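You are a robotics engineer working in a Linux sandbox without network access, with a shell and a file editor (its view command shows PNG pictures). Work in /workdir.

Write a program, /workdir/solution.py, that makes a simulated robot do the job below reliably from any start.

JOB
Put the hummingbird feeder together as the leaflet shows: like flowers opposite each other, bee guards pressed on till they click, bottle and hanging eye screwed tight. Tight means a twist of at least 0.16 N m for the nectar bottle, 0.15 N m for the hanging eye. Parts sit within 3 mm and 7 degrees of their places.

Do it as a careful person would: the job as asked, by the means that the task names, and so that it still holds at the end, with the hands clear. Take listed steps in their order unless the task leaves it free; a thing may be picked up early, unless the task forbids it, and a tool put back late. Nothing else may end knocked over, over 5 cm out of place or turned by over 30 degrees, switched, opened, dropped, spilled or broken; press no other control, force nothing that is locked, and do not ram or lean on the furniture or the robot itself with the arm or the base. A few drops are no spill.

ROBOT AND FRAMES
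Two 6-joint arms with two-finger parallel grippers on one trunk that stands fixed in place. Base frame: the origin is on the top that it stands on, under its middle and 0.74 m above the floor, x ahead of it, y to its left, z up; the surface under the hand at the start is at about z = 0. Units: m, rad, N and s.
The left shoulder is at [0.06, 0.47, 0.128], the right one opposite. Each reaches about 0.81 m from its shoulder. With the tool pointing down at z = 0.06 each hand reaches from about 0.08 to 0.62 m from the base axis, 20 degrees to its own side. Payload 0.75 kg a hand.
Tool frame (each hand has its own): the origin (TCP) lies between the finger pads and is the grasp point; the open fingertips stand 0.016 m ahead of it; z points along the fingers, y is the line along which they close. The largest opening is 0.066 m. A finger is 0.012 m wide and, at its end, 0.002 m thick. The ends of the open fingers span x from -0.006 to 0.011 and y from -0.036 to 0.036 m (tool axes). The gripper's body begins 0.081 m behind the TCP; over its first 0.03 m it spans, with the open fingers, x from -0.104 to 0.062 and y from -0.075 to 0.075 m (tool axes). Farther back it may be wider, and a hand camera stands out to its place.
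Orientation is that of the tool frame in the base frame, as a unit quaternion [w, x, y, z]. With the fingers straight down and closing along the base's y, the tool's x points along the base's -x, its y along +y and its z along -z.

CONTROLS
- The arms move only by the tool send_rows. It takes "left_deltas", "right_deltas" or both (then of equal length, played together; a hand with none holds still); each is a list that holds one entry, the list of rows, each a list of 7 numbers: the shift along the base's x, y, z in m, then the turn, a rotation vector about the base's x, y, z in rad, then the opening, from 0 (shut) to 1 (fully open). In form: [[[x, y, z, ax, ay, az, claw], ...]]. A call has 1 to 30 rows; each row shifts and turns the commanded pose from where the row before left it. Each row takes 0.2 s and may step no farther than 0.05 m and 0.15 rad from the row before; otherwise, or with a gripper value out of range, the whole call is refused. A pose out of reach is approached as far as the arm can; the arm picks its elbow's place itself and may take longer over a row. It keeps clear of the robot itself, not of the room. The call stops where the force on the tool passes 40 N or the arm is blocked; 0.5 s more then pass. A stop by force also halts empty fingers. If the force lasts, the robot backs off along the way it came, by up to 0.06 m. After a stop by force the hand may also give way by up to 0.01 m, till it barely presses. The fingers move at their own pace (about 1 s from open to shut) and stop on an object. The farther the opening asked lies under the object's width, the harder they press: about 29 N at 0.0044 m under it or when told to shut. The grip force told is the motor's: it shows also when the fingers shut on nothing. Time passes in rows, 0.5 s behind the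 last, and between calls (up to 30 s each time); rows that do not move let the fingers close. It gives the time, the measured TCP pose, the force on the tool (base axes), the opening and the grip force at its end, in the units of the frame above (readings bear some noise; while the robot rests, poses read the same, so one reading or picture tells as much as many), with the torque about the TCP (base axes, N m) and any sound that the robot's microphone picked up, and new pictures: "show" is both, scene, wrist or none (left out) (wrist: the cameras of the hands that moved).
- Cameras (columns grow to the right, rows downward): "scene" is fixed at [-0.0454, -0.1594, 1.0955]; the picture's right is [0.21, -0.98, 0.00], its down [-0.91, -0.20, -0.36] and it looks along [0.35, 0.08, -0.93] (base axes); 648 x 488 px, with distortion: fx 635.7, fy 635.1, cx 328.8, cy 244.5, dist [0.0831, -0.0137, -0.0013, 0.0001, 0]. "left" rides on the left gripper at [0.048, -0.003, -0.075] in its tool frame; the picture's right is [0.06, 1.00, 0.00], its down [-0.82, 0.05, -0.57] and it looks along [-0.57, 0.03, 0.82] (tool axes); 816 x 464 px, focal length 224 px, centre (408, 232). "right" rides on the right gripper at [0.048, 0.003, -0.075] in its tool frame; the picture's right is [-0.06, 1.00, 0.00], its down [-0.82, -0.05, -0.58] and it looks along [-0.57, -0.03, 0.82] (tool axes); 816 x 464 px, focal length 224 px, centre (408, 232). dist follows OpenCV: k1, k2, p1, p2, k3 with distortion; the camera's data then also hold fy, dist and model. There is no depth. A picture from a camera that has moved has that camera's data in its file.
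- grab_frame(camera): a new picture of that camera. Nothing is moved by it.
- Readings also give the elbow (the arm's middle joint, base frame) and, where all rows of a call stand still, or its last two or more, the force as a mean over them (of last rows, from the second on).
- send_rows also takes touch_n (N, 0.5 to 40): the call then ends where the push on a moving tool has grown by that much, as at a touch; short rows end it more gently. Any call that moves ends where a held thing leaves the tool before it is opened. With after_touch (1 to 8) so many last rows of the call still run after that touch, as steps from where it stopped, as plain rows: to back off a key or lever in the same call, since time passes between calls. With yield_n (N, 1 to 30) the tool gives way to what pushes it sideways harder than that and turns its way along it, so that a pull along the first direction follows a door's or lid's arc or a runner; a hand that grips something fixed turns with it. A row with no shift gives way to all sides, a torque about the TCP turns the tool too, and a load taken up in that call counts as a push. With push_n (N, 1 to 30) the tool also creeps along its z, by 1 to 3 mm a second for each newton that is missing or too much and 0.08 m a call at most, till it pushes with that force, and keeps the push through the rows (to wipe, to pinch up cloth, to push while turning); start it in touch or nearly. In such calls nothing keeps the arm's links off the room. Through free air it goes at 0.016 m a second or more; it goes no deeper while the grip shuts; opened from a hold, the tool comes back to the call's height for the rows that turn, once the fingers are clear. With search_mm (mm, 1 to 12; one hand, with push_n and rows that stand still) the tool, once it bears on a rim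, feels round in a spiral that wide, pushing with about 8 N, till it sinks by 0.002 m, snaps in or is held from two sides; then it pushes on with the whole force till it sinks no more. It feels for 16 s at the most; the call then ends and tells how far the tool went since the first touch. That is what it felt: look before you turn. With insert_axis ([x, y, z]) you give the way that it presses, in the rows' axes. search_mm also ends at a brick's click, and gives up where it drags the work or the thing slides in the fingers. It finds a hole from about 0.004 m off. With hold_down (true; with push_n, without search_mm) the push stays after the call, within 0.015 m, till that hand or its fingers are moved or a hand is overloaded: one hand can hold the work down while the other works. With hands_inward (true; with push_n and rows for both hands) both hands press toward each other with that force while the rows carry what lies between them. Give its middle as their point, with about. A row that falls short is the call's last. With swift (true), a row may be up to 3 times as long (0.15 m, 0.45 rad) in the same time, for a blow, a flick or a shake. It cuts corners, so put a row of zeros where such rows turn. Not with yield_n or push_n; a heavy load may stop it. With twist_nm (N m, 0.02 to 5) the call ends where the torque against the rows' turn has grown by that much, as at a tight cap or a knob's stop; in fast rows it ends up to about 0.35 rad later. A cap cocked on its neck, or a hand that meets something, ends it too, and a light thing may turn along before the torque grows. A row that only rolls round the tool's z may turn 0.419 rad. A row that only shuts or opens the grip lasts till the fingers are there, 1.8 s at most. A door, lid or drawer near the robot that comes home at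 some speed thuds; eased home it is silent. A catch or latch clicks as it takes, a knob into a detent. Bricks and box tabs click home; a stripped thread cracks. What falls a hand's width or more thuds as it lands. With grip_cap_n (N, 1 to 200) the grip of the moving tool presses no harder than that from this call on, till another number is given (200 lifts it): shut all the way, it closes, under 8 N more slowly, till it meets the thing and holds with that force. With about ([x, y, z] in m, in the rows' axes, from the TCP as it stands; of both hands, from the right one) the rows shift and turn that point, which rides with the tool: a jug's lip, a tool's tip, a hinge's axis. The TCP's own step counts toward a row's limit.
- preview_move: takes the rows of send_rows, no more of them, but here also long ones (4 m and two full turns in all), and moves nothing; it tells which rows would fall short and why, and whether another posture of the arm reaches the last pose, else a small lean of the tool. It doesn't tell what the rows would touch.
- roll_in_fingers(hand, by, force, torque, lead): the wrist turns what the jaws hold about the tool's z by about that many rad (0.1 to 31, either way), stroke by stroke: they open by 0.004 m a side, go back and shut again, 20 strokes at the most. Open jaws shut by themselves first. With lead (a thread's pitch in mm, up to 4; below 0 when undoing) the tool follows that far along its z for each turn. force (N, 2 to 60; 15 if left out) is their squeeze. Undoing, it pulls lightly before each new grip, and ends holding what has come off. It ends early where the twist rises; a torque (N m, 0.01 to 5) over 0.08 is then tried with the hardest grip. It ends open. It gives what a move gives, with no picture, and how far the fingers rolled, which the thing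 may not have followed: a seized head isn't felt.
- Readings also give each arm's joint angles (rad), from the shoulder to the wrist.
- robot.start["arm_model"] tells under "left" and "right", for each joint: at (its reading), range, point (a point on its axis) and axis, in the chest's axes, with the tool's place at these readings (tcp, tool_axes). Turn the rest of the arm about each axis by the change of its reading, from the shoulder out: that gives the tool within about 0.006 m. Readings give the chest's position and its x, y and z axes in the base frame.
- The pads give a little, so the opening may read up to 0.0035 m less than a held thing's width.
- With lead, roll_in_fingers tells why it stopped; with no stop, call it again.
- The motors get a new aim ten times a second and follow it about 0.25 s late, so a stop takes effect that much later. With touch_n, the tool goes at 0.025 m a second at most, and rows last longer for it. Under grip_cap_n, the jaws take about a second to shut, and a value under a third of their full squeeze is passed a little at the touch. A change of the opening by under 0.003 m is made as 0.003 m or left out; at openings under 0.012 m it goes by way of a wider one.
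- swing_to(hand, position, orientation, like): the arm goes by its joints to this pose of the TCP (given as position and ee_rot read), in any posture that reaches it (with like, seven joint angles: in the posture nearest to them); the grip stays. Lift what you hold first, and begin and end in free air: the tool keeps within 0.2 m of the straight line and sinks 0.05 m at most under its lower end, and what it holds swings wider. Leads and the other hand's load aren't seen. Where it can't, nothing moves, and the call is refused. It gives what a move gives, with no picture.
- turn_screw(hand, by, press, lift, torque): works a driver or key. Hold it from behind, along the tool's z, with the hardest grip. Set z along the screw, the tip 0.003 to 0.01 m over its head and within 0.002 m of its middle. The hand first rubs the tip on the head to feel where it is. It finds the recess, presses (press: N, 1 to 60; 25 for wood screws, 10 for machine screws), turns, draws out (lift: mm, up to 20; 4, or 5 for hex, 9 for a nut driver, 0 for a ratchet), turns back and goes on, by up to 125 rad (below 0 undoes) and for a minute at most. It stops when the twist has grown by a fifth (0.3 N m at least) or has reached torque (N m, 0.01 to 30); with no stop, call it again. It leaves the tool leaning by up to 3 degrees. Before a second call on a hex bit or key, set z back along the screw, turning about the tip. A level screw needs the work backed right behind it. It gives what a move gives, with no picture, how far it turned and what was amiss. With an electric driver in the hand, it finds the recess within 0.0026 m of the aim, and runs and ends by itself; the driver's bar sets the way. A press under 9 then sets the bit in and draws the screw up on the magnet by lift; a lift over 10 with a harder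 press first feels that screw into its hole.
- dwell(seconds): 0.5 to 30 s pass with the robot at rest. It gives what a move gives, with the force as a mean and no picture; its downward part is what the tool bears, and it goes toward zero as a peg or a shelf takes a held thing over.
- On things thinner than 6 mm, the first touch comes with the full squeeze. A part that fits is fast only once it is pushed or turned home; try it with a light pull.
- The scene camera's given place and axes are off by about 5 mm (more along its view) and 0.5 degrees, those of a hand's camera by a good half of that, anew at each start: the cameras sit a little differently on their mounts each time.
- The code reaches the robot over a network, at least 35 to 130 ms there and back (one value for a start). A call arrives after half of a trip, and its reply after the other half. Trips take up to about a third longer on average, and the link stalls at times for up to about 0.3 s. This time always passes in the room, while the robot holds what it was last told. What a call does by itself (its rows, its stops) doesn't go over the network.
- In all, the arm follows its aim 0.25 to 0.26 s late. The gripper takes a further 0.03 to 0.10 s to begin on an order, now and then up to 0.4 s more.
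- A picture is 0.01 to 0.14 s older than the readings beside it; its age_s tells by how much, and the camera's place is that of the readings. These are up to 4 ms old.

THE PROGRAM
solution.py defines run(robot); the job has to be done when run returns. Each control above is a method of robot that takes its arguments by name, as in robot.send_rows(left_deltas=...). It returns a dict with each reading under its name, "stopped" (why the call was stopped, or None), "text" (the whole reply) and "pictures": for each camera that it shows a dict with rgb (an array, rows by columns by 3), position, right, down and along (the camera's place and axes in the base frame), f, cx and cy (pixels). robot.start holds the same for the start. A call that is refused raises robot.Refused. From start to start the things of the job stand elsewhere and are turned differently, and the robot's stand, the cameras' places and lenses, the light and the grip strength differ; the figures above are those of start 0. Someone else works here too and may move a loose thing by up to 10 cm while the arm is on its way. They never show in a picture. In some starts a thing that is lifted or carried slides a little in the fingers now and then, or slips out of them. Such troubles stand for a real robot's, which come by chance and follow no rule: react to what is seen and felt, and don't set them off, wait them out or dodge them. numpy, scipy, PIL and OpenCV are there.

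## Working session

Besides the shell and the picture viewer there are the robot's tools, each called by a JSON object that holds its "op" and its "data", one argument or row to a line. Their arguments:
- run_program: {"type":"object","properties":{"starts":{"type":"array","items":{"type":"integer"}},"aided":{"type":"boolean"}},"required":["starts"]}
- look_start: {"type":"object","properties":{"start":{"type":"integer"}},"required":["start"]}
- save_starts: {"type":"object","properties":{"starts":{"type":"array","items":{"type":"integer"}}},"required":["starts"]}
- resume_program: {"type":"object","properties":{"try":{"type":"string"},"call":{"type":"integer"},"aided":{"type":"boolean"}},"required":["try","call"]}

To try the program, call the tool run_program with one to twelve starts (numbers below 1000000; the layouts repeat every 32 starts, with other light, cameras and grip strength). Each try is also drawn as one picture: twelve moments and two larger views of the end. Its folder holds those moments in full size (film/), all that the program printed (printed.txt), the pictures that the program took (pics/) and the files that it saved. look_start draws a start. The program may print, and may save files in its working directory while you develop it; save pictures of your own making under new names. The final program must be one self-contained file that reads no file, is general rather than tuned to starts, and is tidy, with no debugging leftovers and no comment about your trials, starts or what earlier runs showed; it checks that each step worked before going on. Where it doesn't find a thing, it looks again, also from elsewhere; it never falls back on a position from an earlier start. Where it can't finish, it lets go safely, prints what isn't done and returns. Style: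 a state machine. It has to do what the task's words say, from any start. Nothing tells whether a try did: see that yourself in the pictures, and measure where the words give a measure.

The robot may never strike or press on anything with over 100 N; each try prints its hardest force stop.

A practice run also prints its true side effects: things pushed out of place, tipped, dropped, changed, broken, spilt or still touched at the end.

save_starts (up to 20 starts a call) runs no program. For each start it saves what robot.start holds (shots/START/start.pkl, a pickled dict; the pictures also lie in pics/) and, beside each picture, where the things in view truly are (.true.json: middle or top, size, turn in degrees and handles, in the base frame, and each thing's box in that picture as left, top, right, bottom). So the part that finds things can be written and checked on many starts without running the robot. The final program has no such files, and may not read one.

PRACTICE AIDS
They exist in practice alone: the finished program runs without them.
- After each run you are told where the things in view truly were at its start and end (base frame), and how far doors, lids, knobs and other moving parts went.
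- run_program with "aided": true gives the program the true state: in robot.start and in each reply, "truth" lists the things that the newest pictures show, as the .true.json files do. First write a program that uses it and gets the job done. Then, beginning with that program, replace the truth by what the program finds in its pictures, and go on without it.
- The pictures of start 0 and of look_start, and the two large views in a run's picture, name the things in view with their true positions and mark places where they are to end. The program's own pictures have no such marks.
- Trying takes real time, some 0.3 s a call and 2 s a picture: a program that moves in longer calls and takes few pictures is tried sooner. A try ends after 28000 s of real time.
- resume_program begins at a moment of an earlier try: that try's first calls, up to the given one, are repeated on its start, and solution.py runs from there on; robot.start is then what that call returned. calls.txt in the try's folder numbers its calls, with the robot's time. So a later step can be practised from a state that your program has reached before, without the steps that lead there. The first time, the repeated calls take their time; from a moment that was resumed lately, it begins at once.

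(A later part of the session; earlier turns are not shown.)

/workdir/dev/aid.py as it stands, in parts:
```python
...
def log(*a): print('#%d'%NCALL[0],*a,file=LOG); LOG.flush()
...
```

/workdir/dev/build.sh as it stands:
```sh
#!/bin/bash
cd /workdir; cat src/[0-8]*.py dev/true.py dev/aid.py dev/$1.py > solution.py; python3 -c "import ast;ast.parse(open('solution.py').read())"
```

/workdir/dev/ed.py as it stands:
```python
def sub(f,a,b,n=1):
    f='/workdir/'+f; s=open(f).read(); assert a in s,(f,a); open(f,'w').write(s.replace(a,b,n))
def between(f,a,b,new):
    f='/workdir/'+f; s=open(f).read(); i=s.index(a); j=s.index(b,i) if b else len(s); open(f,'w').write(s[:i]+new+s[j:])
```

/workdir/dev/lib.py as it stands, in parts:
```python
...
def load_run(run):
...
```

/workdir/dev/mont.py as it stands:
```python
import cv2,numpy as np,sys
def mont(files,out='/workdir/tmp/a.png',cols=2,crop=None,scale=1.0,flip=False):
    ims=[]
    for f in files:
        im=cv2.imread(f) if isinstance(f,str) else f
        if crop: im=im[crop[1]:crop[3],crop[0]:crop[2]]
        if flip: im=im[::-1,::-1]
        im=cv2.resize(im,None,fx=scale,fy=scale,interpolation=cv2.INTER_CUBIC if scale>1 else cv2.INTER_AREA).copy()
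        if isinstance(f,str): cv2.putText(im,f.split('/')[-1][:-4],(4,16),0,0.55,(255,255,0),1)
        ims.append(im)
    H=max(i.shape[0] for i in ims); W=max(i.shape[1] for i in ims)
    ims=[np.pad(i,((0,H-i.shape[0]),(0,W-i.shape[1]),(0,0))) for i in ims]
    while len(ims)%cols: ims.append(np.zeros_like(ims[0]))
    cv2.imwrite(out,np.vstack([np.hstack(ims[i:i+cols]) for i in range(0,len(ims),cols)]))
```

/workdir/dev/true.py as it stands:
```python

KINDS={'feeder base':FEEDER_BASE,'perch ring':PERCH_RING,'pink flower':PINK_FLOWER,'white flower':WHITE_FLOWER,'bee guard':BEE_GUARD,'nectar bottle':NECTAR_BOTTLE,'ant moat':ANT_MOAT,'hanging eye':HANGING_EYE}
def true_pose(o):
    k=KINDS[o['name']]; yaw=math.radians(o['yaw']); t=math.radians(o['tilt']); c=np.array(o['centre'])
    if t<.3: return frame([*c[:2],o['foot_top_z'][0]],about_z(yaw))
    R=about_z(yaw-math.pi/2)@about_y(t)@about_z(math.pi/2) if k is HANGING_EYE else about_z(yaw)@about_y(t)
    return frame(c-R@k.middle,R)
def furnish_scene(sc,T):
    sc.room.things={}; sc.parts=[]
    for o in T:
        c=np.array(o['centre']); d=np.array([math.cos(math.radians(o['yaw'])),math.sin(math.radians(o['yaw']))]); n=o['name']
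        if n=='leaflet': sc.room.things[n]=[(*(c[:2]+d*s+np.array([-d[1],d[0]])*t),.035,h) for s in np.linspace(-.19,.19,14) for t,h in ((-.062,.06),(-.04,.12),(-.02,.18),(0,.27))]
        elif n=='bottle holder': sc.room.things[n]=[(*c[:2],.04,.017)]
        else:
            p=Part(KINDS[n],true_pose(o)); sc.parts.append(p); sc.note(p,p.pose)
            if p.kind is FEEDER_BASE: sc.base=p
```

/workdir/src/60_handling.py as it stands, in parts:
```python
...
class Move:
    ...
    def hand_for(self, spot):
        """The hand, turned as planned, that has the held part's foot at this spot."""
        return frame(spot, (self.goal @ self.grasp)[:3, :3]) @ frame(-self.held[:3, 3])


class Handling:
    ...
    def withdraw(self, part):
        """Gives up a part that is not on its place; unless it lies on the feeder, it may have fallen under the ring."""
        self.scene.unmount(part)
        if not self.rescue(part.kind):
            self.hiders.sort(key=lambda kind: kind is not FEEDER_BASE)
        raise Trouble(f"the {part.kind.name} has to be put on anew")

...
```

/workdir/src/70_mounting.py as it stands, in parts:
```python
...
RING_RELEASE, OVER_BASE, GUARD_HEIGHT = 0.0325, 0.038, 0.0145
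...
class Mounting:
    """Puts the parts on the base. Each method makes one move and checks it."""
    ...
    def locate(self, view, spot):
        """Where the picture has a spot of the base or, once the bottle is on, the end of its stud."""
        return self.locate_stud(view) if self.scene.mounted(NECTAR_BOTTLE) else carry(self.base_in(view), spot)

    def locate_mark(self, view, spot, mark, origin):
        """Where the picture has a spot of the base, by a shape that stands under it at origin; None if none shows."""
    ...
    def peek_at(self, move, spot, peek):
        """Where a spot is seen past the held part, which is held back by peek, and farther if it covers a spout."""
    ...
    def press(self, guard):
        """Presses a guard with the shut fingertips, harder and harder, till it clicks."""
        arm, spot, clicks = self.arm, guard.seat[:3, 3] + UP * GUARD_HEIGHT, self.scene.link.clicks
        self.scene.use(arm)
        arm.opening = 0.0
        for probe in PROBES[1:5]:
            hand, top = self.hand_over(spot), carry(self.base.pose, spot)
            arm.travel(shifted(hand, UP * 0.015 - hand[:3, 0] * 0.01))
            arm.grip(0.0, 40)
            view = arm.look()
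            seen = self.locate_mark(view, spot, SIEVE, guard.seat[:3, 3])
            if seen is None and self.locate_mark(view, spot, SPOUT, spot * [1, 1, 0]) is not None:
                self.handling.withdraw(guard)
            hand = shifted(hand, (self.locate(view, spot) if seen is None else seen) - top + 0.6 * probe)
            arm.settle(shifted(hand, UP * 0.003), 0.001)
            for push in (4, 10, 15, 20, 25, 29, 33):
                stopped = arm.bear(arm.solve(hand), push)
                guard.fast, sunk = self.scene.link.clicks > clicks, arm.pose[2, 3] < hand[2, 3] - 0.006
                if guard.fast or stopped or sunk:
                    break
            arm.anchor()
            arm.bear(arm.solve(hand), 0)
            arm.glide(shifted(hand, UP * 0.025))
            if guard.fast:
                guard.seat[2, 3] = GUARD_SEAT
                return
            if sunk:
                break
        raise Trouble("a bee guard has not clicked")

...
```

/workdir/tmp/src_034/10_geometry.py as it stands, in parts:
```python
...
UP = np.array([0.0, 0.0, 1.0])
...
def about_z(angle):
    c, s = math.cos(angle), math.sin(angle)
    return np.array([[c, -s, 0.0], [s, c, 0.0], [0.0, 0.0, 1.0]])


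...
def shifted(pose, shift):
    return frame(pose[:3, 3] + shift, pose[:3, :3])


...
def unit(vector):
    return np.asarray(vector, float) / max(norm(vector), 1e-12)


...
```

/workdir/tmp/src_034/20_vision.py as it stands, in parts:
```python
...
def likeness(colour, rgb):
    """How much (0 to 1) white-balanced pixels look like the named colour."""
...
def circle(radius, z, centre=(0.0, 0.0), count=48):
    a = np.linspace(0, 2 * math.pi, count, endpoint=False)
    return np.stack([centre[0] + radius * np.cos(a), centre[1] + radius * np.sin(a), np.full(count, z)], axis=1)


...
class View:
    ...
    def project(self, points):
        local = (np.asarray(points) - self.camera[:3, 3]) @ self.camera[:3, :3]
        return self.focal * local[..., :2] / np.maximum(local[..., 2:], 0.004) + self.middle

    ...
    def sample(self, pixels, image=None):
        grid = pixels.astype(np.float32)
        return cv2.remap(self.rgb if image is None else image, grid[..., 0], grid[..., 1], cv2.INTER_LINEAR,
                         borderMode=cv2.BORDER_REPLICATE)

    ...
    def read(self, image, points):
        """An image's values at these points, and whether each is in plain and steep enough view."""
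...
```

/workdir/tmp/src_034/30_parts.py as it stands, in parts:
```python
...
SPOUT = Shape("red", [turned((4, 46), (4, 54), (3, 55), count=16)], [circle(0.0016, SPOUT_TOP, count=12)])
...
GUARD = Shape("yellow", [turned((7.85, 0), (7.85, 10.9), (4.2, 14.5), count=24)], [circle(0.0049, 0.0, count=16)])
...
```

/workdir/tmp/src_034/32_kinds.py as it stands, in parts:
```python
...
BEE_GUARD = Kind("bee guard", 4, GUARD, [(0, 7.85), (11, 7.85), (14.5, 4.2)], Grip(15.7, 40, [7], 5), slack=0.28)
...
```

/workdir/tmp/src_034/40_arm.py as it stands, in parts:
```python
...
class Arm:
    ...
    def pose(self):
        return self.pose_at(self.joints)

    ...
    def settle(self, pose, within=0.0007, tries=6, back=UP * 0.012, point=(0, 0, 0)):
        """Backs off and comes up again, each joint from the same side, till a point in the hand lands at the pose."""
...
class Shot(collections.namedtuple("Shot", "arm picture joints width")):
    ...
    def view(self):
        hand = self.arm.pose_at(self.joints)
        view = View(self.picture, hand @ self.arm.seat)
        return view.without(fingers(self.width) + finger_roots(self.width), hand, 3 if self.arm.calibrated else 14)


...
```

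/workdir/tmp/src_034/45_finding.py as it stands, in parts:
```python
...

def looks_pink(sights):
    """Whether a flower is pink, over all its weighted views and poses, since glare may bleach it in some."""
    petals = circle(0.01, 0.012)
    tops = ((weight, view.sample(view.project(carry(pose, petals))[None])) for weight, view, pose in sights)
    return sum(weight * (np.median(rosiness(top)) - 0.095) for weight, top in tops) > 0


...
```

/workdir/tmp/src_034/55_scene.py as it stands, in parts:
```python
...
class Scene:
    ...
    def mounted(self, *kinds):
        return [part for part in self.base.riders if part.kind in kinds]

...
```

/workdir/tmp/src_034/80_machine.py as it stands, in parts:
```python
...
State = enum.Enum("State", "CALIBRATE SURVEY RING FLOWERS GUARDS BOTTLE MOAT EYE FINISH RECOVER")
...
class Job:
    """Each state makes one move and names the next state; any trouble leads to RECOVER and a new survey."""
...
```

```bash
cd /workdir && cat > tmp/p.py <<'E'
exec(open('/workdir/dev/ed.py').read())
import glob
F={f.split('/')[-1][:2]:'src/'+f.split('/')[-1] for f in glob.glob('/workdir/src/*.py')}
sub(F['70'],'''            if seen is None and self.locate_mark(view, spot, SPOUT, spot * [1, 1, 0]) is not None:
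                self.handling.withdraw(guard)
            hand = shifted(hand, (self.locate(view, spot) if seen is None else seen) - top + 0.6 * probe)
''','''            if seen is None:
                seen = self.locate(view, spot)
                if not shows_colour(view, GUARD.colour, seen + circle(0.004, 0.0)):
                    self.handling.withdraw(guard)
            hand = shifted(hand, seen - top + 0.6 * probe)
''')
sub(F['45'],'''def looks_pink(sights):
''','''def shows_colour(view, colour, points):
    """Whether most of the points have this colour in the picture."""
    return np.median(likeness(colour, view.sample(view.project(points)[None]))) > 0.5


def looks_pink(sights):
''')
E
python3 tmp/p.py; awk 'length>120' src/*.py
cat > dev/e16.py <<'E'

_ins=Mounting.insert; DROPPED=[]; RNG=np.random.default_rng()
def _insert(self,move,spot,*a,**k):
    n=len(self.scene.mounted(BEE_GUARD))
    if move.part.kind is BEE_GUARD and not DROPPED and RNG.uniform()<1/(4-n):
        DROPPED.append(1); arm=move.arm
        target=self.peek_at(move,spot,0.014); out=unit((target-self.base.pose[:3,3])*[1,1,0])
        r=RNG.uniform(0.008,0.022); ang=RNG.uniform(-0.6,0.6)
        arm.settle(move.hand_for(target+UP*0.002+r*about_z(ang)@out),0.001); log('DROPPING',round(r*1000),round(ang,2))
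        return target
    return _ins(self,move,spot,*a,**k)
Mounting.insert=_insert
Job.bottle=lambda self: State.FINISH
E
bash dev/build.sh e16; python3 - <<'E'
import sys
sys.argv=['x']
exec(open('/workdir/dev/lib.py').read())
sc,d,shot=load_run('033_start212'); F=[f for f in d['FITS'] if f[0]==248 and f[1]=='yellow']
v=shot(248).view(); p=F[-1][2][:3,3]+UP*GUARD_HEIGHT
print(shows_colour(v,'yellow',p+circle(0.004,0.0)),shows_colour(v,'yellow',p+[0.02,0,0]+circle(0.004,0.0)))
E
```

```text
True False
```

{"op": "run_program", "data": {
  "starts": [245,250,251,252,253,254,255,256],
  "aided": true
}}

```text
start 245: the program ran to its end; ended at 2018 s after 990 calls; force stops 0; side effects: none; picture: runs/037_start245/film.png
truly, at the start (base frame, m): feeder base middle [0.32, -0.05, 0.028], turned -90.0 degrees; perch ring middle [0.297, 0.197, 0.006], turned 72.0 degrees; white flower middle [0.382, -0.493, 0.006], turned 73.0 degrees; pink flower middle [0.447, 0.031, 0.006], turned -9.0 degrees; white flower middle [0.553, -0.373, 0.006], turned -91.0 degrees; pink flower middle [0.366, -0.383, 0.006], turned -41.0 degrees; ant moat middle [0.221, -0.313, 0.009], turned 175.0 degrees; bee guard middle [0.139, -0.121, 0.007], turned -156.0 degrees; bee guard middle [0.186, -0.142, 0.007], turned 176.0 degrees; bee guard middle [0.506, -0.352, 0.007], turned 162.0 degrees; bee guard middle [0.428, -0.358, 0.007], turned 30.0 degrees; nectar bottle middle [0.332, -0.326, 0.029], turned -112.0 degrees; hanging eye middle [0.327, -0.163, 0.008], turned 8.0 degrees; bottle holder middle [0.435, -0.24, 0.009], turned -90.0 degrees; leaflet middle [0.6, -0.056, 0.133], turned -93.0 degrees
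truly, at the end (base frame, m): feeder base middle [0.488, -0.395, 0.028], turned -74.0 degrees; perch ring middle [0.488, -0.394, 0.018], turned -69.0 degrees; white flower middle [0.515, -0.349, 0.04], turned 39.0 degrees; pink flower middle [0.442, -0.37, 0.04], turned -87.0 degrees; white flower middle [0.461, -0.441, 0.04], turned -155.0 degrees; pink flower middle [0.535, -0.421, 0.04], turned 18.0 degrees; ant moat middle [0.353, -0.363, 0.009], turned 179.0 degrees; bee guard middle [0.442, -0.369, 0.054], turned -6.0 degrees; bee guard middle [0.514, -0.349, 0.054], turned -121.0 degrees; bee guard middle [0.462, -0.441, 0.054], turned -57.0 degrees; bee guard middle [0.534, -0.421, 0.054], turned 19.0 degrees; nectar bottle middle [0.133, -0.101, 0.028], turned 99.0 degrees; hanging eye middle [0.152, -0.222, 0.024], turned 69.0 degrees; bottle holder middle [0.435, -0.24, 0.009], turned -90.0 degrees
RING: the right arm was stopped: stopped in row 4 (right hand): the held thing left the tool; the commanded pose is now the measured one
GUARDS: the bee guard does not sit on its place
GUARDS: the fingers do not hold the bee guard
GUARDS: the fingers do not hold the bee guard
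GUARDS: the fingers do not hold the bee guard
GUARDS: no loose bee guard is to be seen
GUARDS: no loose bee guard is to be seen
GUARDS: no loose bee guard is to be seen
Not done: bottle, ant moat, hanging eye.

start 250: the program ran to its end; ended at 999 s after 592 calls; force stops 0; side effects: none; picture: runs/037_start250/film.png
truly, at the start (base frame, m): feeder base middle [0.295, 0.018, 0.028], turned 1.0 degrees; perch ring middle [0.305, 0.282, 0.006], turned 102.0 degrees; white flower middle [0.293, -0.354, 0.006], turned -112.0 degrees; white flower middle [0.414, -0.477, 0.006], turned -143.0 degrees; pink flower middle [0.273, -0.279, 0.006], turned -97.0 degrees; ant moat middle [0.537, -0.287, 0.009], turned 19.0 degrees; bee guard middle [0.162, -0.246, 0.007], turned 43.0 degrees; bee guard middle [0.415, -0.391, 0.007], turned 176.0 degrees; bee guard middle [0.375, -0.263, 0.007], turned 69.0 degrees; bee guard middle [0.454, -0.124, 0.007], turned -178.0 degrees; nectar bottle middle [0.277, -0.165, 0.029], turned 6.0 degrees; hanging eye middle [0.469, -0.002, 0.008], turned -13.0 degrees; leaflet middle [0.629, -0.013, 0.133], turned -89.0 degrees; bottle holder middle [0.435, -0.19, 0.009], turned -90.0 degrees
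truly, at the end (base frame, m): feeder base middle [0.299, -0.272, 0.028], turned -29.0 degrees; perch ring middle [0.298, -0.272, 0.018], turned -30.0 degrees; white flower middle [0.285, -0.222, 0.04], turned -23.0 degrees; pink flower middle [0.248, -0.286, 0.04], turned 67.0 degrees; white flower middle [0.314, -0.323, 0.04], turned 51.0 degrees; pink flower middle [0.348, -0.257, 0.04], turned 142.0 degrees; ant moat middle [0.537, -0.287, 0.009], turned 19.0 degrees; bee guard middle [0.349, -0.257, 0.054], turned -38.0 degrees; bee guard middle [0.284, -0.221, 0.054], turned 167.0 degrees; bee guard middle [0.313, -0.323, 0.054], turned -2.0 degrees; bee guard middle [0.248, -0.287, 0.054], turned 131.0 degrees; nectar bottle middle [0.072, -0.191, 0.028], turned 92.0 degrees; hanging eye middle [0.469, -0.002, 0.008], turned -13.0 degrees; bottle holder middle [0.435, -0.19, 0.009], turned -90.0 degrees
GUARDS: the bee guard does not sit on its place
GUARDS: the bee guard has to be put on anew
GUARDS: no loose bee guard is to be seen
Not done: bottle, ant moat, hanging eye.

start 251: the program ran to its end; ended at 1222 s after 644 calls; force stops 0; side effects: none; picture: runs/037_start251/film.png
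truly, at the start (base frame, m): feeder base middle [0.208, -0.082, 0.028], turned 160.0 degrees; perch ring middle [0.237, 0.299, 0.006], turned -19.0 degrees; white flower middle [0.119, -0.289, 0.006], turned -14.0 degrees; pink flower middle [0.215, -0.248, 0.006], turned 56.0 degrees; white flower middle [0.243, -0.379, 0.006], turned 35.0 degrees; pink flower middle [0.357, 0.055, 0.006], turned 64.0 degrees; ant moat middle [0.473, -0.277, 0.009], turned 88.0 degrees; bee guard middle [0.357, -0.329, 0.007], turned 25.0 degrees; bee guard middle [0.426, -0.046, 0.007], turned -156.0 degrees; bee guard middle [0.301, -0.35, 0.007], turned -127.0 degrees; bee guard middle [0.325, -0.237, 0.007], turned 53.0 degrees; nectar bottle middle [0.464, -0.089, 0.029], turned 64.0 degrees; hanging eye middle [0.439, 0.056, 0.008], turned -71.0 degrees; bottle holder middle [0.435, -0.19, 0.009], turned -90.0 degrees
truly, at the end (base frame, m): feeder base middle [0.476, -0.419, 0.028], turned 160.0 degrees; perch ring middle [0.476, -0.418, 0.018], turned 160.0 degrees; white flower middle [0.524, -0.397, 0.04], turned -64.0 degrees; pink flower middle [0.498, -0.468, 0.04], turned -83.0 degrees; white flower middle [0.427, -0.442, 0.04], turned -140.0 degrees; pink flower middle [0.453, -0.37, 0.04], turned 127.0 degrees; ant moat middle [0.473, -0.277, 0.009], turned 88.0 degrees; bee guard middle [0.427, -0.441, 0.054], turned -129.0 degrees; bee guard middle [0.453, -0.371, 0.054], turned -95.0 degrees; bee guard middle [0.524, -0.397, 0.054], turned -92.0 degrees; bee guard middle [0.498, -0.467, 0.054], turned -5.0 degrees; nectar bottle middle [0.308, -0.255, 0.029], turned 61.0 degrees; hanging eye middle [0.439, 0.056, 0.008], turned -71.0 degrees; bottle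 holder middle [0.435, -0.19, 0.009], turned -90.0 degrees
GUARDS: no loose bee guard is to be seen
GUARDS: the bee guard does not sit on its place
GUARDS: the bee guard has to be put on anew
GUARDS: no loose bee guard is to be seen
Not done: bottle, ant moat, hanging eye.

start 252: the program ran to its end; ended at 1277 s after 711 calls; force stops 0; side effects: none; picture: runs/037_start252/film.png
truly, at the start (base frame, m): feeder base middle [0.285, -0.037, 0.028], turned -75.0 degrees; perch ring middle [0.288, 0.302, 0.006], turned -119.0 degrees; white flower middle [0.279, -0.171, 0.006], turned 62.0 degrees; pink flower middle [0.094, -0.238, 0.006], turned 85.0 degrees; white flower middle [0.172, -0.27, 0.006], turned -61.0 degrees; pink flower middle [0.117, -0.024, 0.006], turned -135.0 degrees; ant moat middle [0.35, -0.448, 0.009], turned 28.0 degrees; bee guard middle [0.285, -0.246, 0.007], turned 133.0 degrees; bee guard middle [0.205, -0.216, 0.007], turned 154.0 degrees; bee guard middle [0.026, -0.244, 0.007], turned 122.0 degrees; bee guard middle [0.413, -0.352, 0.007], turned -2.0 degrees; nectar bottle middle [0.513, -0.407, 0.029], turned -137.0 degrees; hanging eye middle [0.427, 0.028, 0.008], turned -33.0 degrees; leaflet middle [0.575, -0.042, 0.133], turned -89.0 degrees; bottle holder middle [0.385, -0.24, 0.009], turned -90.0 degrees
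truly, at the end (base frame, m): feeder base middle [0.123, -0.138, 0.028], turned -74.0 degrees; perch ring middle [0.123, -0.139, 0.018], turned 61.0 degrees; white flower middle [0.17, -0.165, 0.04], turned -48.0 degrees; pink flower middle [0.148, -0.091, 0.04], turned 73.0 degrees; white flower middle [0.077, -0.112, 0.04], turned 19.0 degrees; pink flower middle [0.096, -0.185, 0.04], turned -173.0 degrees; ant moat middle [0.35, -0.448, 0.009], turned 28.0 degrees; bee guard middle [0.076, -0.113, 0.054], turned -79.0 degrees; bee guard middle [0.169, -0.164, 0.054], turned 113.0 degrees; bee guard middle [0.097, -0.185, 0.054], turned 18.0 degrees; bee guard middle [0.148, -0.092, 0.054], turned 28.0 degrees; nectar bottle middle [0.513, -0.407, 0.029], turned -137.0 degrees; hanging eye middle [0.427, 0.028, 0.008], turned -33.0 degrees; bottle holder middle [0.385, -0.24, 0.009], turned -90.0 degrees
RING: the left arm was stopped: stopped in row 4 (left hand): the held thing left the tool; the commanded pose is now the measured one
FLOWERS: the pink flower is not where it was
GUARDS: the bee guard does not sit on its place
GUARDS: the bee guard has to be put on anew
GUARDS: no loose bee guard is to be seen
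GUARDS: the base is not where it was
Not done: bottle, ant moat, hanging eye.

start 253: the program ran to its end; ended at 777 s after 499 calls; force stops 0; side effects: none; picture: runs/037_start253/film.png
truly, at the start (base frame, m): feeder base middle [0.336, -0.014, 0.028], turned -85.0 degrees; perch ring middle [0.386, 0.304, 0.006], turned 13.0 degrees; white flower middle [0.306, -0.176, 0.006], turned -90.0 degrees; pink flower middle [0.201, -0.159, 0.006], turned 145.0 degrees; white flower middle [0.247, -0.328, 0.006], turned -147.0 degrees; pink flower middle [0.471, -0.011, 0.006], turned -170.0 degrees; bee guard middle [0.33, -0.241, 0.007], turned -14.0 degrees; bee guard middle [0.409, -0.309, 0.007], turned 126.0 degrees; bee guard middle [0.398, -0.361, 0.007], turned -6.0 degrees; bee guard middle [0.318, -0.439, 0.007], turned -64.0 degrees; nectar bottle middle [0.253, -0.417, 0.029], turned -171.0 degrees; hanging eye middle [0.332, 0.128, 0.008], turned 49.0 degrees; leaflet middle [0.635, 0.002, 0.133], turned -89.0 degrees; bottle holder middle [0.435, -0.19, 0.009], turned -90.0 degrees
truly, at the end (base frame, m): feeder base middle [0.266, -0.106, 0.028], turned -85.0 degrees; perch ring middle [0.265, -0.106, 0.018], turned 5.0 degrees; white flower middle [0.232, -0.146, 0.04], turned -34.0 degrees; pink flower middle [0.225, -0.072, 0.04], turned -166.0 degrees; white flower middle [0.299, -0.065, 0.04], turned 176.0 degrees; pink flower middle [0.307, -0.14, 0.04], turned -61.0 degrees; ant moat middle [0.106, -0.067, 0.009], turned 84.0 degrees; bee guard middle [0.225, -0.072, 0.054], turned 143.0 degrees; bee guard middle [0.232, -0.146, 0.054], turned 81.0 degrees; bee guard middle [0.3, -0.065, 0.054], turned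 41.0 degrees; bee guard middle [0.306, -0.14, 0.054], turned -29.0 degrees; nectar bottle middle [0.253, -0.417, 0.029], turned -171.0 degrees; hanging eye middle [0.332, 0.128, 0.008], turned 49.0 degrees; bottle holder middle [0.435, -0.19, 0.009], turned -90.0 degrees
GUARDS: the bee guard does not sit on its place
Not done: bottle, ant moat, hanging eye.

start 254: the program ran to its end; ended at 2259 s after 1251 calls; force stops 1, the hardest at 45 N; side effects: none; picture: runs/037_start254/film.png
truly, at the start (base frame, m): feeder base middle [0.199, 0.072, 0.028], turned -101.0 degrees; perch ring middle [0.379, 0.37, 0.006], turned -93.0 degrees; white flower middle [0.228, -0.1, 0.006], turned 53.0 degrees; pink flower middle [0.346, 0.105, 0.006], turned -19.0 degrees; white flower middle [0.206, -0.299, 0.006], turned 123.0 degrees; pink flower middle [0.276, -0.285, 0.006], turned 157.0 degrees; ant moat middle [0.278, -0.202, 0.009], turned 30.0 degrees; bee guard middle [0.503, -0.324, 0.007], turned -177.0 degrees; bee guard middle [0.332, -0.263, 0.007], turned -90.0 degrees; bee guard middle [0.357, 0.007, 0.007], turned -151.0 degrees; bee guard middle [0.456, -0.298, 0.007], turned -97.0 degrees; nectar bottle middle [0.467, -0.068, 0.029], turned 66.0 degrees; hanging eye middle [0.157, -0.112, 0.008], turned 131.0 degrees; bottle holder middle [0.435, -0.19, 0.009], turned -90.0 degrees; leaflet middle [0.622, -0.038, 0.133], turned -90.0 degrees
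truly, at the end (base frame, m): feeder base middle [0.453, -0.363, 0.028], turned -92.0 degrees; perch ring middle [0.453, -0.362, 0.018], turned 133.0 degrees; white flower middle [0.413, -0.398, 0.04], turned 148.0 degrees; pink flower middle [0.489, -0.403, 0.04], turned -55.0 degrees; white flower middle [0.492, -0.326, 0.04], turned 101.0 degrees; pink flower middle [0.417, -0.323, 0.04], turned -174.0 degrees; ant moat middle [0.294, -0.343, 0.009], turned 68.0 degrees; bee guard middle [0.414, -0.399, 0.054], turned -108.0 degrees; bee guard middle [0.489, -0.402, 0.055], turned -142.0 degrees; bee guard middle [0.492, -0.327, 0.054], turned -56.0 degrees; nectar bottle middle [0.236, -0.052, 0.028], turned 68.0 degrees; hanging eye middle [0.329, -0.117, 0.024], turned 85.0 degrees; bottle holder middle [0.435, -0.19, 0.009], turned -90.0 degrees
RING: the perch ring is not where it was
FLOWERS: the base is not where it was
GUARDS: the bee guard does not sit on its place
GUARDS: the bee guard has to be put on anew
GUARDS: no loose bee guard is to be seen
GUARDS: no loose bee guard is to be seen
GUARDS: no loose bee guard is to be seen
GUARDS: the right arm was stopped: stopped in row 8 (right hand): the force on the tool passed its limit at 45 N (the readings are from after the stop); the commanded pose is now the measured one
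GUARDS: no loose bee guard is to be seen
GUARDS: the bee guard does not sit on its place
GUARDS: the bee guard has to be put on anew
Not done: bottle, ant moat, hanging eye.

start 255: the program ran to its end; ended at 1012 s after 618 calls; force stops 0; side effects: none; picture: runs/037_start255/film.png
truly, at the start (base frame, m): feeder base middle [0.384, 0.023, 0.028], turned 94.0 degrees; perch ring middle [0.27, 0.349, 0.006], turned -107.0 degrees; white flower middle [0.243, 0.178, 0.006], turned 135.0 degrees; pink flower middle [0.234, -0.004, 0.006], turned -119.0 degrees; white flower middle [0.566, -0.282, 0.006], turned 57.0 degrees; pink flower middle [0.174, -0.173, 0.006], turned -163.0 degrees; ant moat middle [0.388, -0.419, 0.009], turned -138.0 degrees; bee guard middle [0.137, -0.001, 0.007], turned 87.0 degrees; bee guard middle [0.266, -0.06, 0.007], turned -14.0 degrees; bee guard middle [0.421, -0.28, 0.007], turned -141.0 degrees; bee guard middle [0.364, -0.313, 0.007], turned -93.0 degrees; nectar bottle middle [0.327, -0.183, 0.029], turned 20.0 degrees; hanging eye middle [0.406, 0.142, 0.008], turned 75.0 degrees; bottle holder middle [0.435, -0.19, 0.009], turned -90.0 degrees; leaflet middle [0.625, 0.024, 0.133], turned -92.0 degrees
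truly, at the end (base frame, m): feeder base middle [0.218, -0.079, 0.028], turned 95.0 degrees; perch ring middle [0.219, -0.078, 0.018], turned 95.0 degrees; white flower middle [0.184, -0.12, 0.04], turned -58.0 degrees; pink flower middle [0.178, -0.044, 0.04], turned 85.0 degrees; white flower middle [0.251, -0.038, 0.04], turned -145.0 degrees; pink flower middle [0.26, -0.112, 0.04], turned 15.0 degrees; ant moat middle [0.266, -0.314, 0.009], turned -108.0 degrees; bee guard middle [0.258, -0.113, 0.054], turned 46.0 degrees; bee guard middle [0.184, -0.119, 0.054], turned -143.0 degrees; bee guard middle [0.177, -0.045, 0.054], turned -2.0 degrees; bee guard middle [0.252, -0.038, 0.054], turned 28.0 degrees; nectar bottle middle [0.327, -0.183, 0.029], turned 20.0 degrees; hanging eye middle [0.406, 0.142, 0.008], turned 75.0 degrees; bottle holder middle [0.435, -0.19, 0.009], turned -90.0 degrees
GUARDS: the bee guard does not sit on its place
GUARDS: the bee guard has to be put on anew
GUARDS: no loose bee guard is to be seen
Not done: bottle, ant moat, hanging eye.

start 256: the program ran to its end; ended at 1143 s after 689 calls; force stops 0; side effects: none; picture: runs/037_start256/film.png
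truly, at the start (base frame, m): feeder base middle [0.302, -0.023, 0.028], turned 95.0 degrees; perch ring middle [0.296, 0.344, 0.006], turned -104.0 degrees; white flower middle [0.1, -0.079, 0.006], turned -7.0 degrees; pink flower middle [0.45, 0.114, 0.006], turned -123.0 degrees; white flower middle [0.344, -0.413, 0.006], turned 137.0 degrees; pink flower middle [0.477, -0.026, 0.006], turned 4.0 degrees; ant moat middle [0.531, -0.397, 0.009], turned -66.0 degrees; bee guard middle [0.414, -0.079, 0.007], turned 69.0 degrees; bee guard middle [0.495, -0.284, 0.007], turned 37.0 degrees; bee guard middle [0.334, -0.278, 0.007], turned 136.0 degrees; bee guard middle [0.338, -0.324, 0.007], turned -41.0 degrees; nectar bottle middle [0.191, -0.298, 0.029], turned 150.0 degrees; hanging eye middle [0.362, 0.102, 0.008], turned -105.0 degrees; bottle holder middle [0.435, -0.19, 0.009], turned -90.0 degrees; leaflet middle [0.629, 0.006, 0.133], turned -89.0 degrees
truly, at the end (base frame, m): feeder base middle [0.4, -0.341, 0.028], turned 94.0 degrees; perch ring middle [0.399, -0.341, 0.018], turned 93.0 degrees; white flower middle [0.439, -0.376, 0.04], turned 127.0 degrees; pink flower middle [0.433, -0.302, 0.04], turned -155.0 degrees; white flower middle [0.361, -0.307, 0.04], turned 16.0 degrees; pink flower middle [0.366, -0.381, 0.04], turned 5.0 degrees; ant moat middle [0.531, -0.397, 0.009], turned -66.0 degrees; bee guard middle [0.434, -0.301, 0.054], turned 28.0 degrees; bee guard middle [0.365, -0.381, 0.054], turned -132.0 degrees; bee guard middle [0.44, -0.376, 0.054], turned 95.0 degrees; bee guard middle [0.36, -0.307, 0.054], turned 93.0 degrees; nectar bottle middle [0.191, -0.298, 0.029], turned 150.0 degrees; hanging eye middle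 [0.362, 0.102, 0.008], turned -105.0 degrees; bottle holder middle [0.435, -0.19, 0.009], turned -90.0 degrees
FLOWERS: the base is not where it was
GUARDS: the bee guard does not sit on its place
GUARDS: the bee guard has to be put on anew
GUARDS: no loose bee guard is to be seen
Not done: bottle, ant moat, hanging eye.
```

```bash
cd /workdir && cp tmp/final_034.py solution.py; grep -n "TROUBLE\|DROPPING\| ON bee\|TAKE\|LUMP\|RESCUED\|PINCH\|click\|survey" runs/037_start254/log.txt | awk -F: '$1>0' | cut -c1-230 | sed -n '/DROPPING/,$p' | head -70
```

```text
252:#312 DROPPING 16 0.58
256:#317 TROUBLE the bee guard does not sit on its place
257:#346 survey bas(186 -43) bot(465 -71 lying) ant(274 -204) bee(355 5) bee(451 -301) bee(499 -328) han(323 -116)
262:#366 LUMP yellow 8 7 [ 120.7 -107.2   18. ] [4. 4. 4.] ('bee g', array([ 126., -103.,    7.]), 180)
263:#366 RESCUED False bee guard
264:#366 TROUBLE the bee guard has to be put on anew
265:#395 survey bas(185 -43) bot(465 -71 lying) ant(273 -203) bee(354 3) bee(499 -327) bee(451 -300) han(321 -116)
266:#405 survey bas(185 -43) bot(462 -71 lying) ant(273 -203) bee(451 -300) bee(499 -327) bee(353 5) han(321 -116)
267:#426 survey bas(185 -42) bot(462 -71 lying) ant(273 -203) bee(451 -300) bee(499 -327) bee(353 5) han(321 -116)
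268:#436 survey bas(185 -44) bot(462 -71 lying) ant(273 -203) bee(451 -300) bee(499 -327) bee(353 5) han(321 -116)
269:#436 TAKE bee guard right [ 451.8 -300.2] -> [229.4 -15.9  55. ] tilts 0 0
289:#459   ON bee guard T(233 -13 z48 yaw-65 tilt0) T(189 -43 z0 yaw-101 tilt0)
298:#468 TAKE bee guard right [ 499.6 -327.6] -> [157.5  -0.3  55. ] tilts 0 0
318:#487   ON bee guard T(159 1 z48 yaw-52 tilt0) T(189 -43 z0 yaw-101 tilt0)
327:#496 TAKE bee guard right [353.9   5.4] -> [213.8 -87.5  55. ] tilts 0 0
355:#536   ON bee guard T(221 -85 z48 yaw-143 tilt0) T(190 -42 z0 yaw-100 tilt0)
364:#562 LUMP yellow 8 0 ('bee g', array([ 128., -102.,    7.]), 180) ('bee g', array([160.,   1.,  54.]), 0) ('bee g', array([221., -85.,  54.]), 0) ('bee g', array([234., -11.,  54.]), 0)
365:#562 RESCUED False bee guard
366:#562 TAKE base right [188.2 -43.2] -> [  80. -165.    0.] tilts 0 0
382:#579 TROUBLE no loose bee guard is to be seen
383:#609 survey bas(77 -168) bot(464 -71 lying) ant(273 -204) han(324 -119)
384:#617 survey bas(79 -168) bot(462 -71 lying) ant(273 -203) han(324 -119)
385:#634 survey bas(77 -169) bot(462 -71 lying) ant(273 -203) han(324 -119)
386:#643 survey bas(77 -170) bot(462 -71 lying) ant(273 -203) han(324 -119)
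387:#661 LUMP yellow 8 0 ('bee g', array([  44., -133.,   54.]), 0) ('bee g', array([ 119., -129.,   54.]), 0) ('bee g', array([ 122., -204.,   54.]), 0) ('bee g', array([130., -95.,   7.]), 180)
388:#661 RESCUED False bee guard
389:#661 TAKE bottle right [462.1 -71. ] -> [166.6 -29.2  29. ] tilts 30 30
421:#681 TROUBLE no loose bee guard is to be seen
422:#711 survey bas(79 -167) bot(233 -53 lying) ant(273 -203) han(321 -116)
423:#719 survey bas(79 -168) bot(233 -53 lying) ant(273 -203) han(321 -116)
424:#739 survey bas(79 -168) bot(233 -53 lying) ant(273 -203) han(321 -116)
425:#748 survey bas(79 -168) bot(233 -53 lying) ant(273 -203) han(321 -116)
426:#765 LUMP yellow 8 30 [ 131.1 -101.9   21. ] [ 8.  8. 10.] ('bee g', array([  44., -133.,   54.]), 0) ('bee g', array([ 119., -129.,   54.]), 0) ('bee g', array([ 122., -204.,   54.]), 0) ('bee g', array([130., -95.,   7.]), 1
427:#765 RESCUED False bee guard
428:#765 TAKE ant moat right [ 273.9 -203.5] -> [ 290. -345.   -0.] tilts 0 0
442:#783 TROUBLE no loose bee guard is to be seen
443:#813 survey bas(78 -167) bot(232 -54 lying) ant(288 -344) han(323 -116)
444:#821 survey bas(80 -168) bot(232 -54 lying) ant(288 -344) han(323 -116)
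445:#842 survey bas(80 -168) bot(232 -54 lying) ant(288 -344) han(323 -116)
446:#851 survey bas(76 -168) bot(232 -54 lying) ant(288 -344) han(323 -116)
447:#868 LUMP yellow 8 17 [130.4 -94.4  18.7] [6. 6. 6.] ('bee g', array([  44., -133.,   54.]), 0) ('bee g', array([ 119., -129.,   54.]), 0) ('bee g', array([ 122., -204.,   54.]), 0) ('bee g', array([130., -95.,   7.]), 180)
448:#868 RESCUED False bee guard
449:#868 TAKE base right [  76.1 -168.7] -> [ 455. -360.    0.] tilts 0 0
456:#877 TROUBLE the right arm was stopped: stopped in row 8 (right hand): the force on the tool passed its limit at 45 N (the readings are from after the stop); the commanded pose is now the measured one
457:#908 survey bas(79 -166) bot(232 -53 lying) ant(289 -344) han(324 -119)
458:#916 survey bas(80 -168) bot(232 -53 lying) ant(288 -344) han(324 -119)
459:#933 survey bas(80 -168) bot(232 -53 lying) ant(288 -344) han(324 -119)
460:#942 survey bas(80 -168) bot(232 -53 lying) ant(288 -344) han(324 -119)
461:#959 LUMP yellow 8 0 ('bee g', array([  44., -132.,   54.]), 0) ('bee g', array([ 119., -128.,   54.]), 0) ('bee g', array([ 123., -203.,   55.]), 0) ('bee g', array([130., -95.,   7.]), 180)
462:#959 RESCUED False bee guard
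463:#959 TAKE base right [  80.6 -168.4] -> [ 455. -360.    0.] tilts 0 0
477:#978 TROUBLE no loose bee guard is to be seen
478:#1008 survey bas(452 -364) bot(232 -54 lying) ant(288 -344) bee(125 -95) han(322 -116)
479:#1008 TAKE bee guard right [125.3 -95.7] -> [ 429.3 -411.    55. ] tilts 0 0
537:#1010 TAKE bee guard right [127.9 -96.5] -> [ 313.  -238.1    7.8] tilts 40 52
791:#1029 TAKE bee guard right [ 338.2 -242.7] -> [ 318.7 -247.1    7.8] tilts 38 7
875:#1031 TAKE bee guard right [ 334.  -241.3] -> [ 313.2 -237.5    7.8] tilts 40 52
1183:#1050 TAKE bee guard right [ 324.5 -237.7] -> [ 318.5 -238.7    2.2] tilts 25 49
1438:#1069 TAKE bee guard right [ 321.  -241.2] -> [ 429.3 -411.    55. ] tilts 0 0
1461:#1089 TROUBLE the bee guard does not sit on its place
1462:#1118 survey bas(451 -362) bot(232 -54 lying) ant(289 -344) han(323 -116)
1467:#1137 LUMP yellow 8 250 [ 433.2 -413.2   46.1] [16. 18. 12.] ('bee g', array([ 418., -322.,   54.]), 0) ('bee g', array([ 440., -410.,   42.]), 88) ('bee g', array([ 493., -320.,   54.]), 0) ('bee g', array([ 494., -396.,   5
1468:#1137 PINCH 2.3 [ 433.3 -413.    37.1] 0 26.1
1471:#1147 RESCUED True bee guard
1472:#1147 TROUBLE the bee guard has to be put on anew
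1473:#1177 survey bas(446 -366) bot(232 -54 lying) ant(289 -344) bee(291 -222) han(323 -118)
1474:#1177 TAKE bee guard right [ 291.7 -222.7] -> [ 407.3 -400.4   55. ] tilts 0 0
1532:#1179 TAKE bee guard right [ 291.1 -223.2] -> [ 318.  -233.     7.8] tilts 0 0
1786:#1195 TAKE bee guard right [ 322.4 -238.6] -> [ 318.5 -238.7    2.2] tilts 35 39
1988:#1214 TAKE bee guard right [ 314.5 -236.8] -> [ 407.3 -400.4   55. ] tilts 0 0
```

```bash
cd /workdir && grep -n "TROUBLE\|DROPPING\| ON bee\|TAKE\|LUMP\|RESCUED\|PINCH\|click" runs/037_start245/log.txt | cut -c1-230 | sed -n '/DROPPING/,$p' | head -60
```

```text
307:#337 DROPPING 20 0.48
311:#342 TROUBLE the bee guard does not sit on its place
317:#392 LUMP yellow 8 85 [ 267.1 -178.3   19.2] [10. 12.  8.]
318:#392 PINCH 1.0 [ 267.3 -178.4   16.2] 0 22.9
320:#396 TROUBLE the fingers do not hold the bee guard
325:#480 LUMP yellow 8 83 [ 275.2 -181.9   19.2] [12. 12.  8.] ('bee g', array([ 279., -183.,    7.]), 180) ('bee g', array([ 361., -146.,   54.]), 0) ('bee g', array([286., -71.,  54.]), 0) ('bee g', array([361., -71.,  54.]), 0)
326:#480 PINCH 0.5 [ 274.7 -181.6   16.2] 0 24.4
328:#484 TROUBLE the fingers do not hold the bee guard
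333:#566 LUMP yellow 8 105 [ 284.1 -183.8   18.8] [14. 14.  8.]
334:#566 PINCH 0.1 [ 283.5 -183.6   15.8] 0 26.6
336:#571 TROUBLE the fingers do not hold the bee guard
341:#653 LUMP yellow 8 0 ('bee g', array([ 303., -187.,    7.]), 180) ('bee g', array([ 374., -130.,   54.]), 0) ('bee g', array([281., -78.,  54.]), 0) ('bee g', array([354., -58.,  54.]), 0)
342:#653 RESCUED False bee guard
343:#653 TAKE bottle right [ 333.4 -307.6] -> [194.5 -93.3  29. ] tilts 30 30
357:#671 TROUBLE no loose bee guard is to be seen
362:#762 LUMP yellow 8 0 ('bee g', array([ 303., -187.,    7.]), 180) ('bee g', array([ 374., -130.,   54.]), 0) ('bee g', array([281., -78.,  54.]), 0) ('bee g', array([354., -58.,  54.]), 0)
363:#762 RESCUED False bee guard
364:#762 TAKE ant moat right [ 216.3 -310.8] -> [ 350. -360.   -0.] tilts 0 0
378:#779 TROUBLE no loose bee guard is to be seen
383:#865 LUMP yellow 8 35 [ 296.9 -187.    19.3] [6. 8. 8.] ('bee g', array([ 303., -187.,    7.]), 180) ('bee g', array([ 374., -130.,   54.]), 0) ('bee g', array([281., -78.,  54.]), 0) ('bee g', array([354., -58.,  54.]), 0)
384:#865 RESCUED False bee guard
385:#865 TAKE base right [ 322.7 -102.7] -> [ 485. -390.    0.] tilts 0 0
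399:#881 TROUBLE no loose bee guard is to be seen
401:#911 TAKE bee guard right [ 298.5 -187.4] -> [ 456.  -433.4   55. ] tilts 0 0
459:#913 TAKE bee guard right [ 299.5 -185.5] -> [ 320.6 -217.2    7.8] tilts 40 52
713:#930 TAKE bee guard right [ 319.6 -208.5] -> [ 320.1 -211.     1.1] tilts 32 47
968:#947 TAKE bee guard right [ 319.8 -209.2] -> [ 456.  -433.4   55. ] tilts 0 0
995:#975   ON bee guard T(463 -441 z48 yaw-57 tilt0) T(488 -395 z0 yaw-74 tilt0)
```

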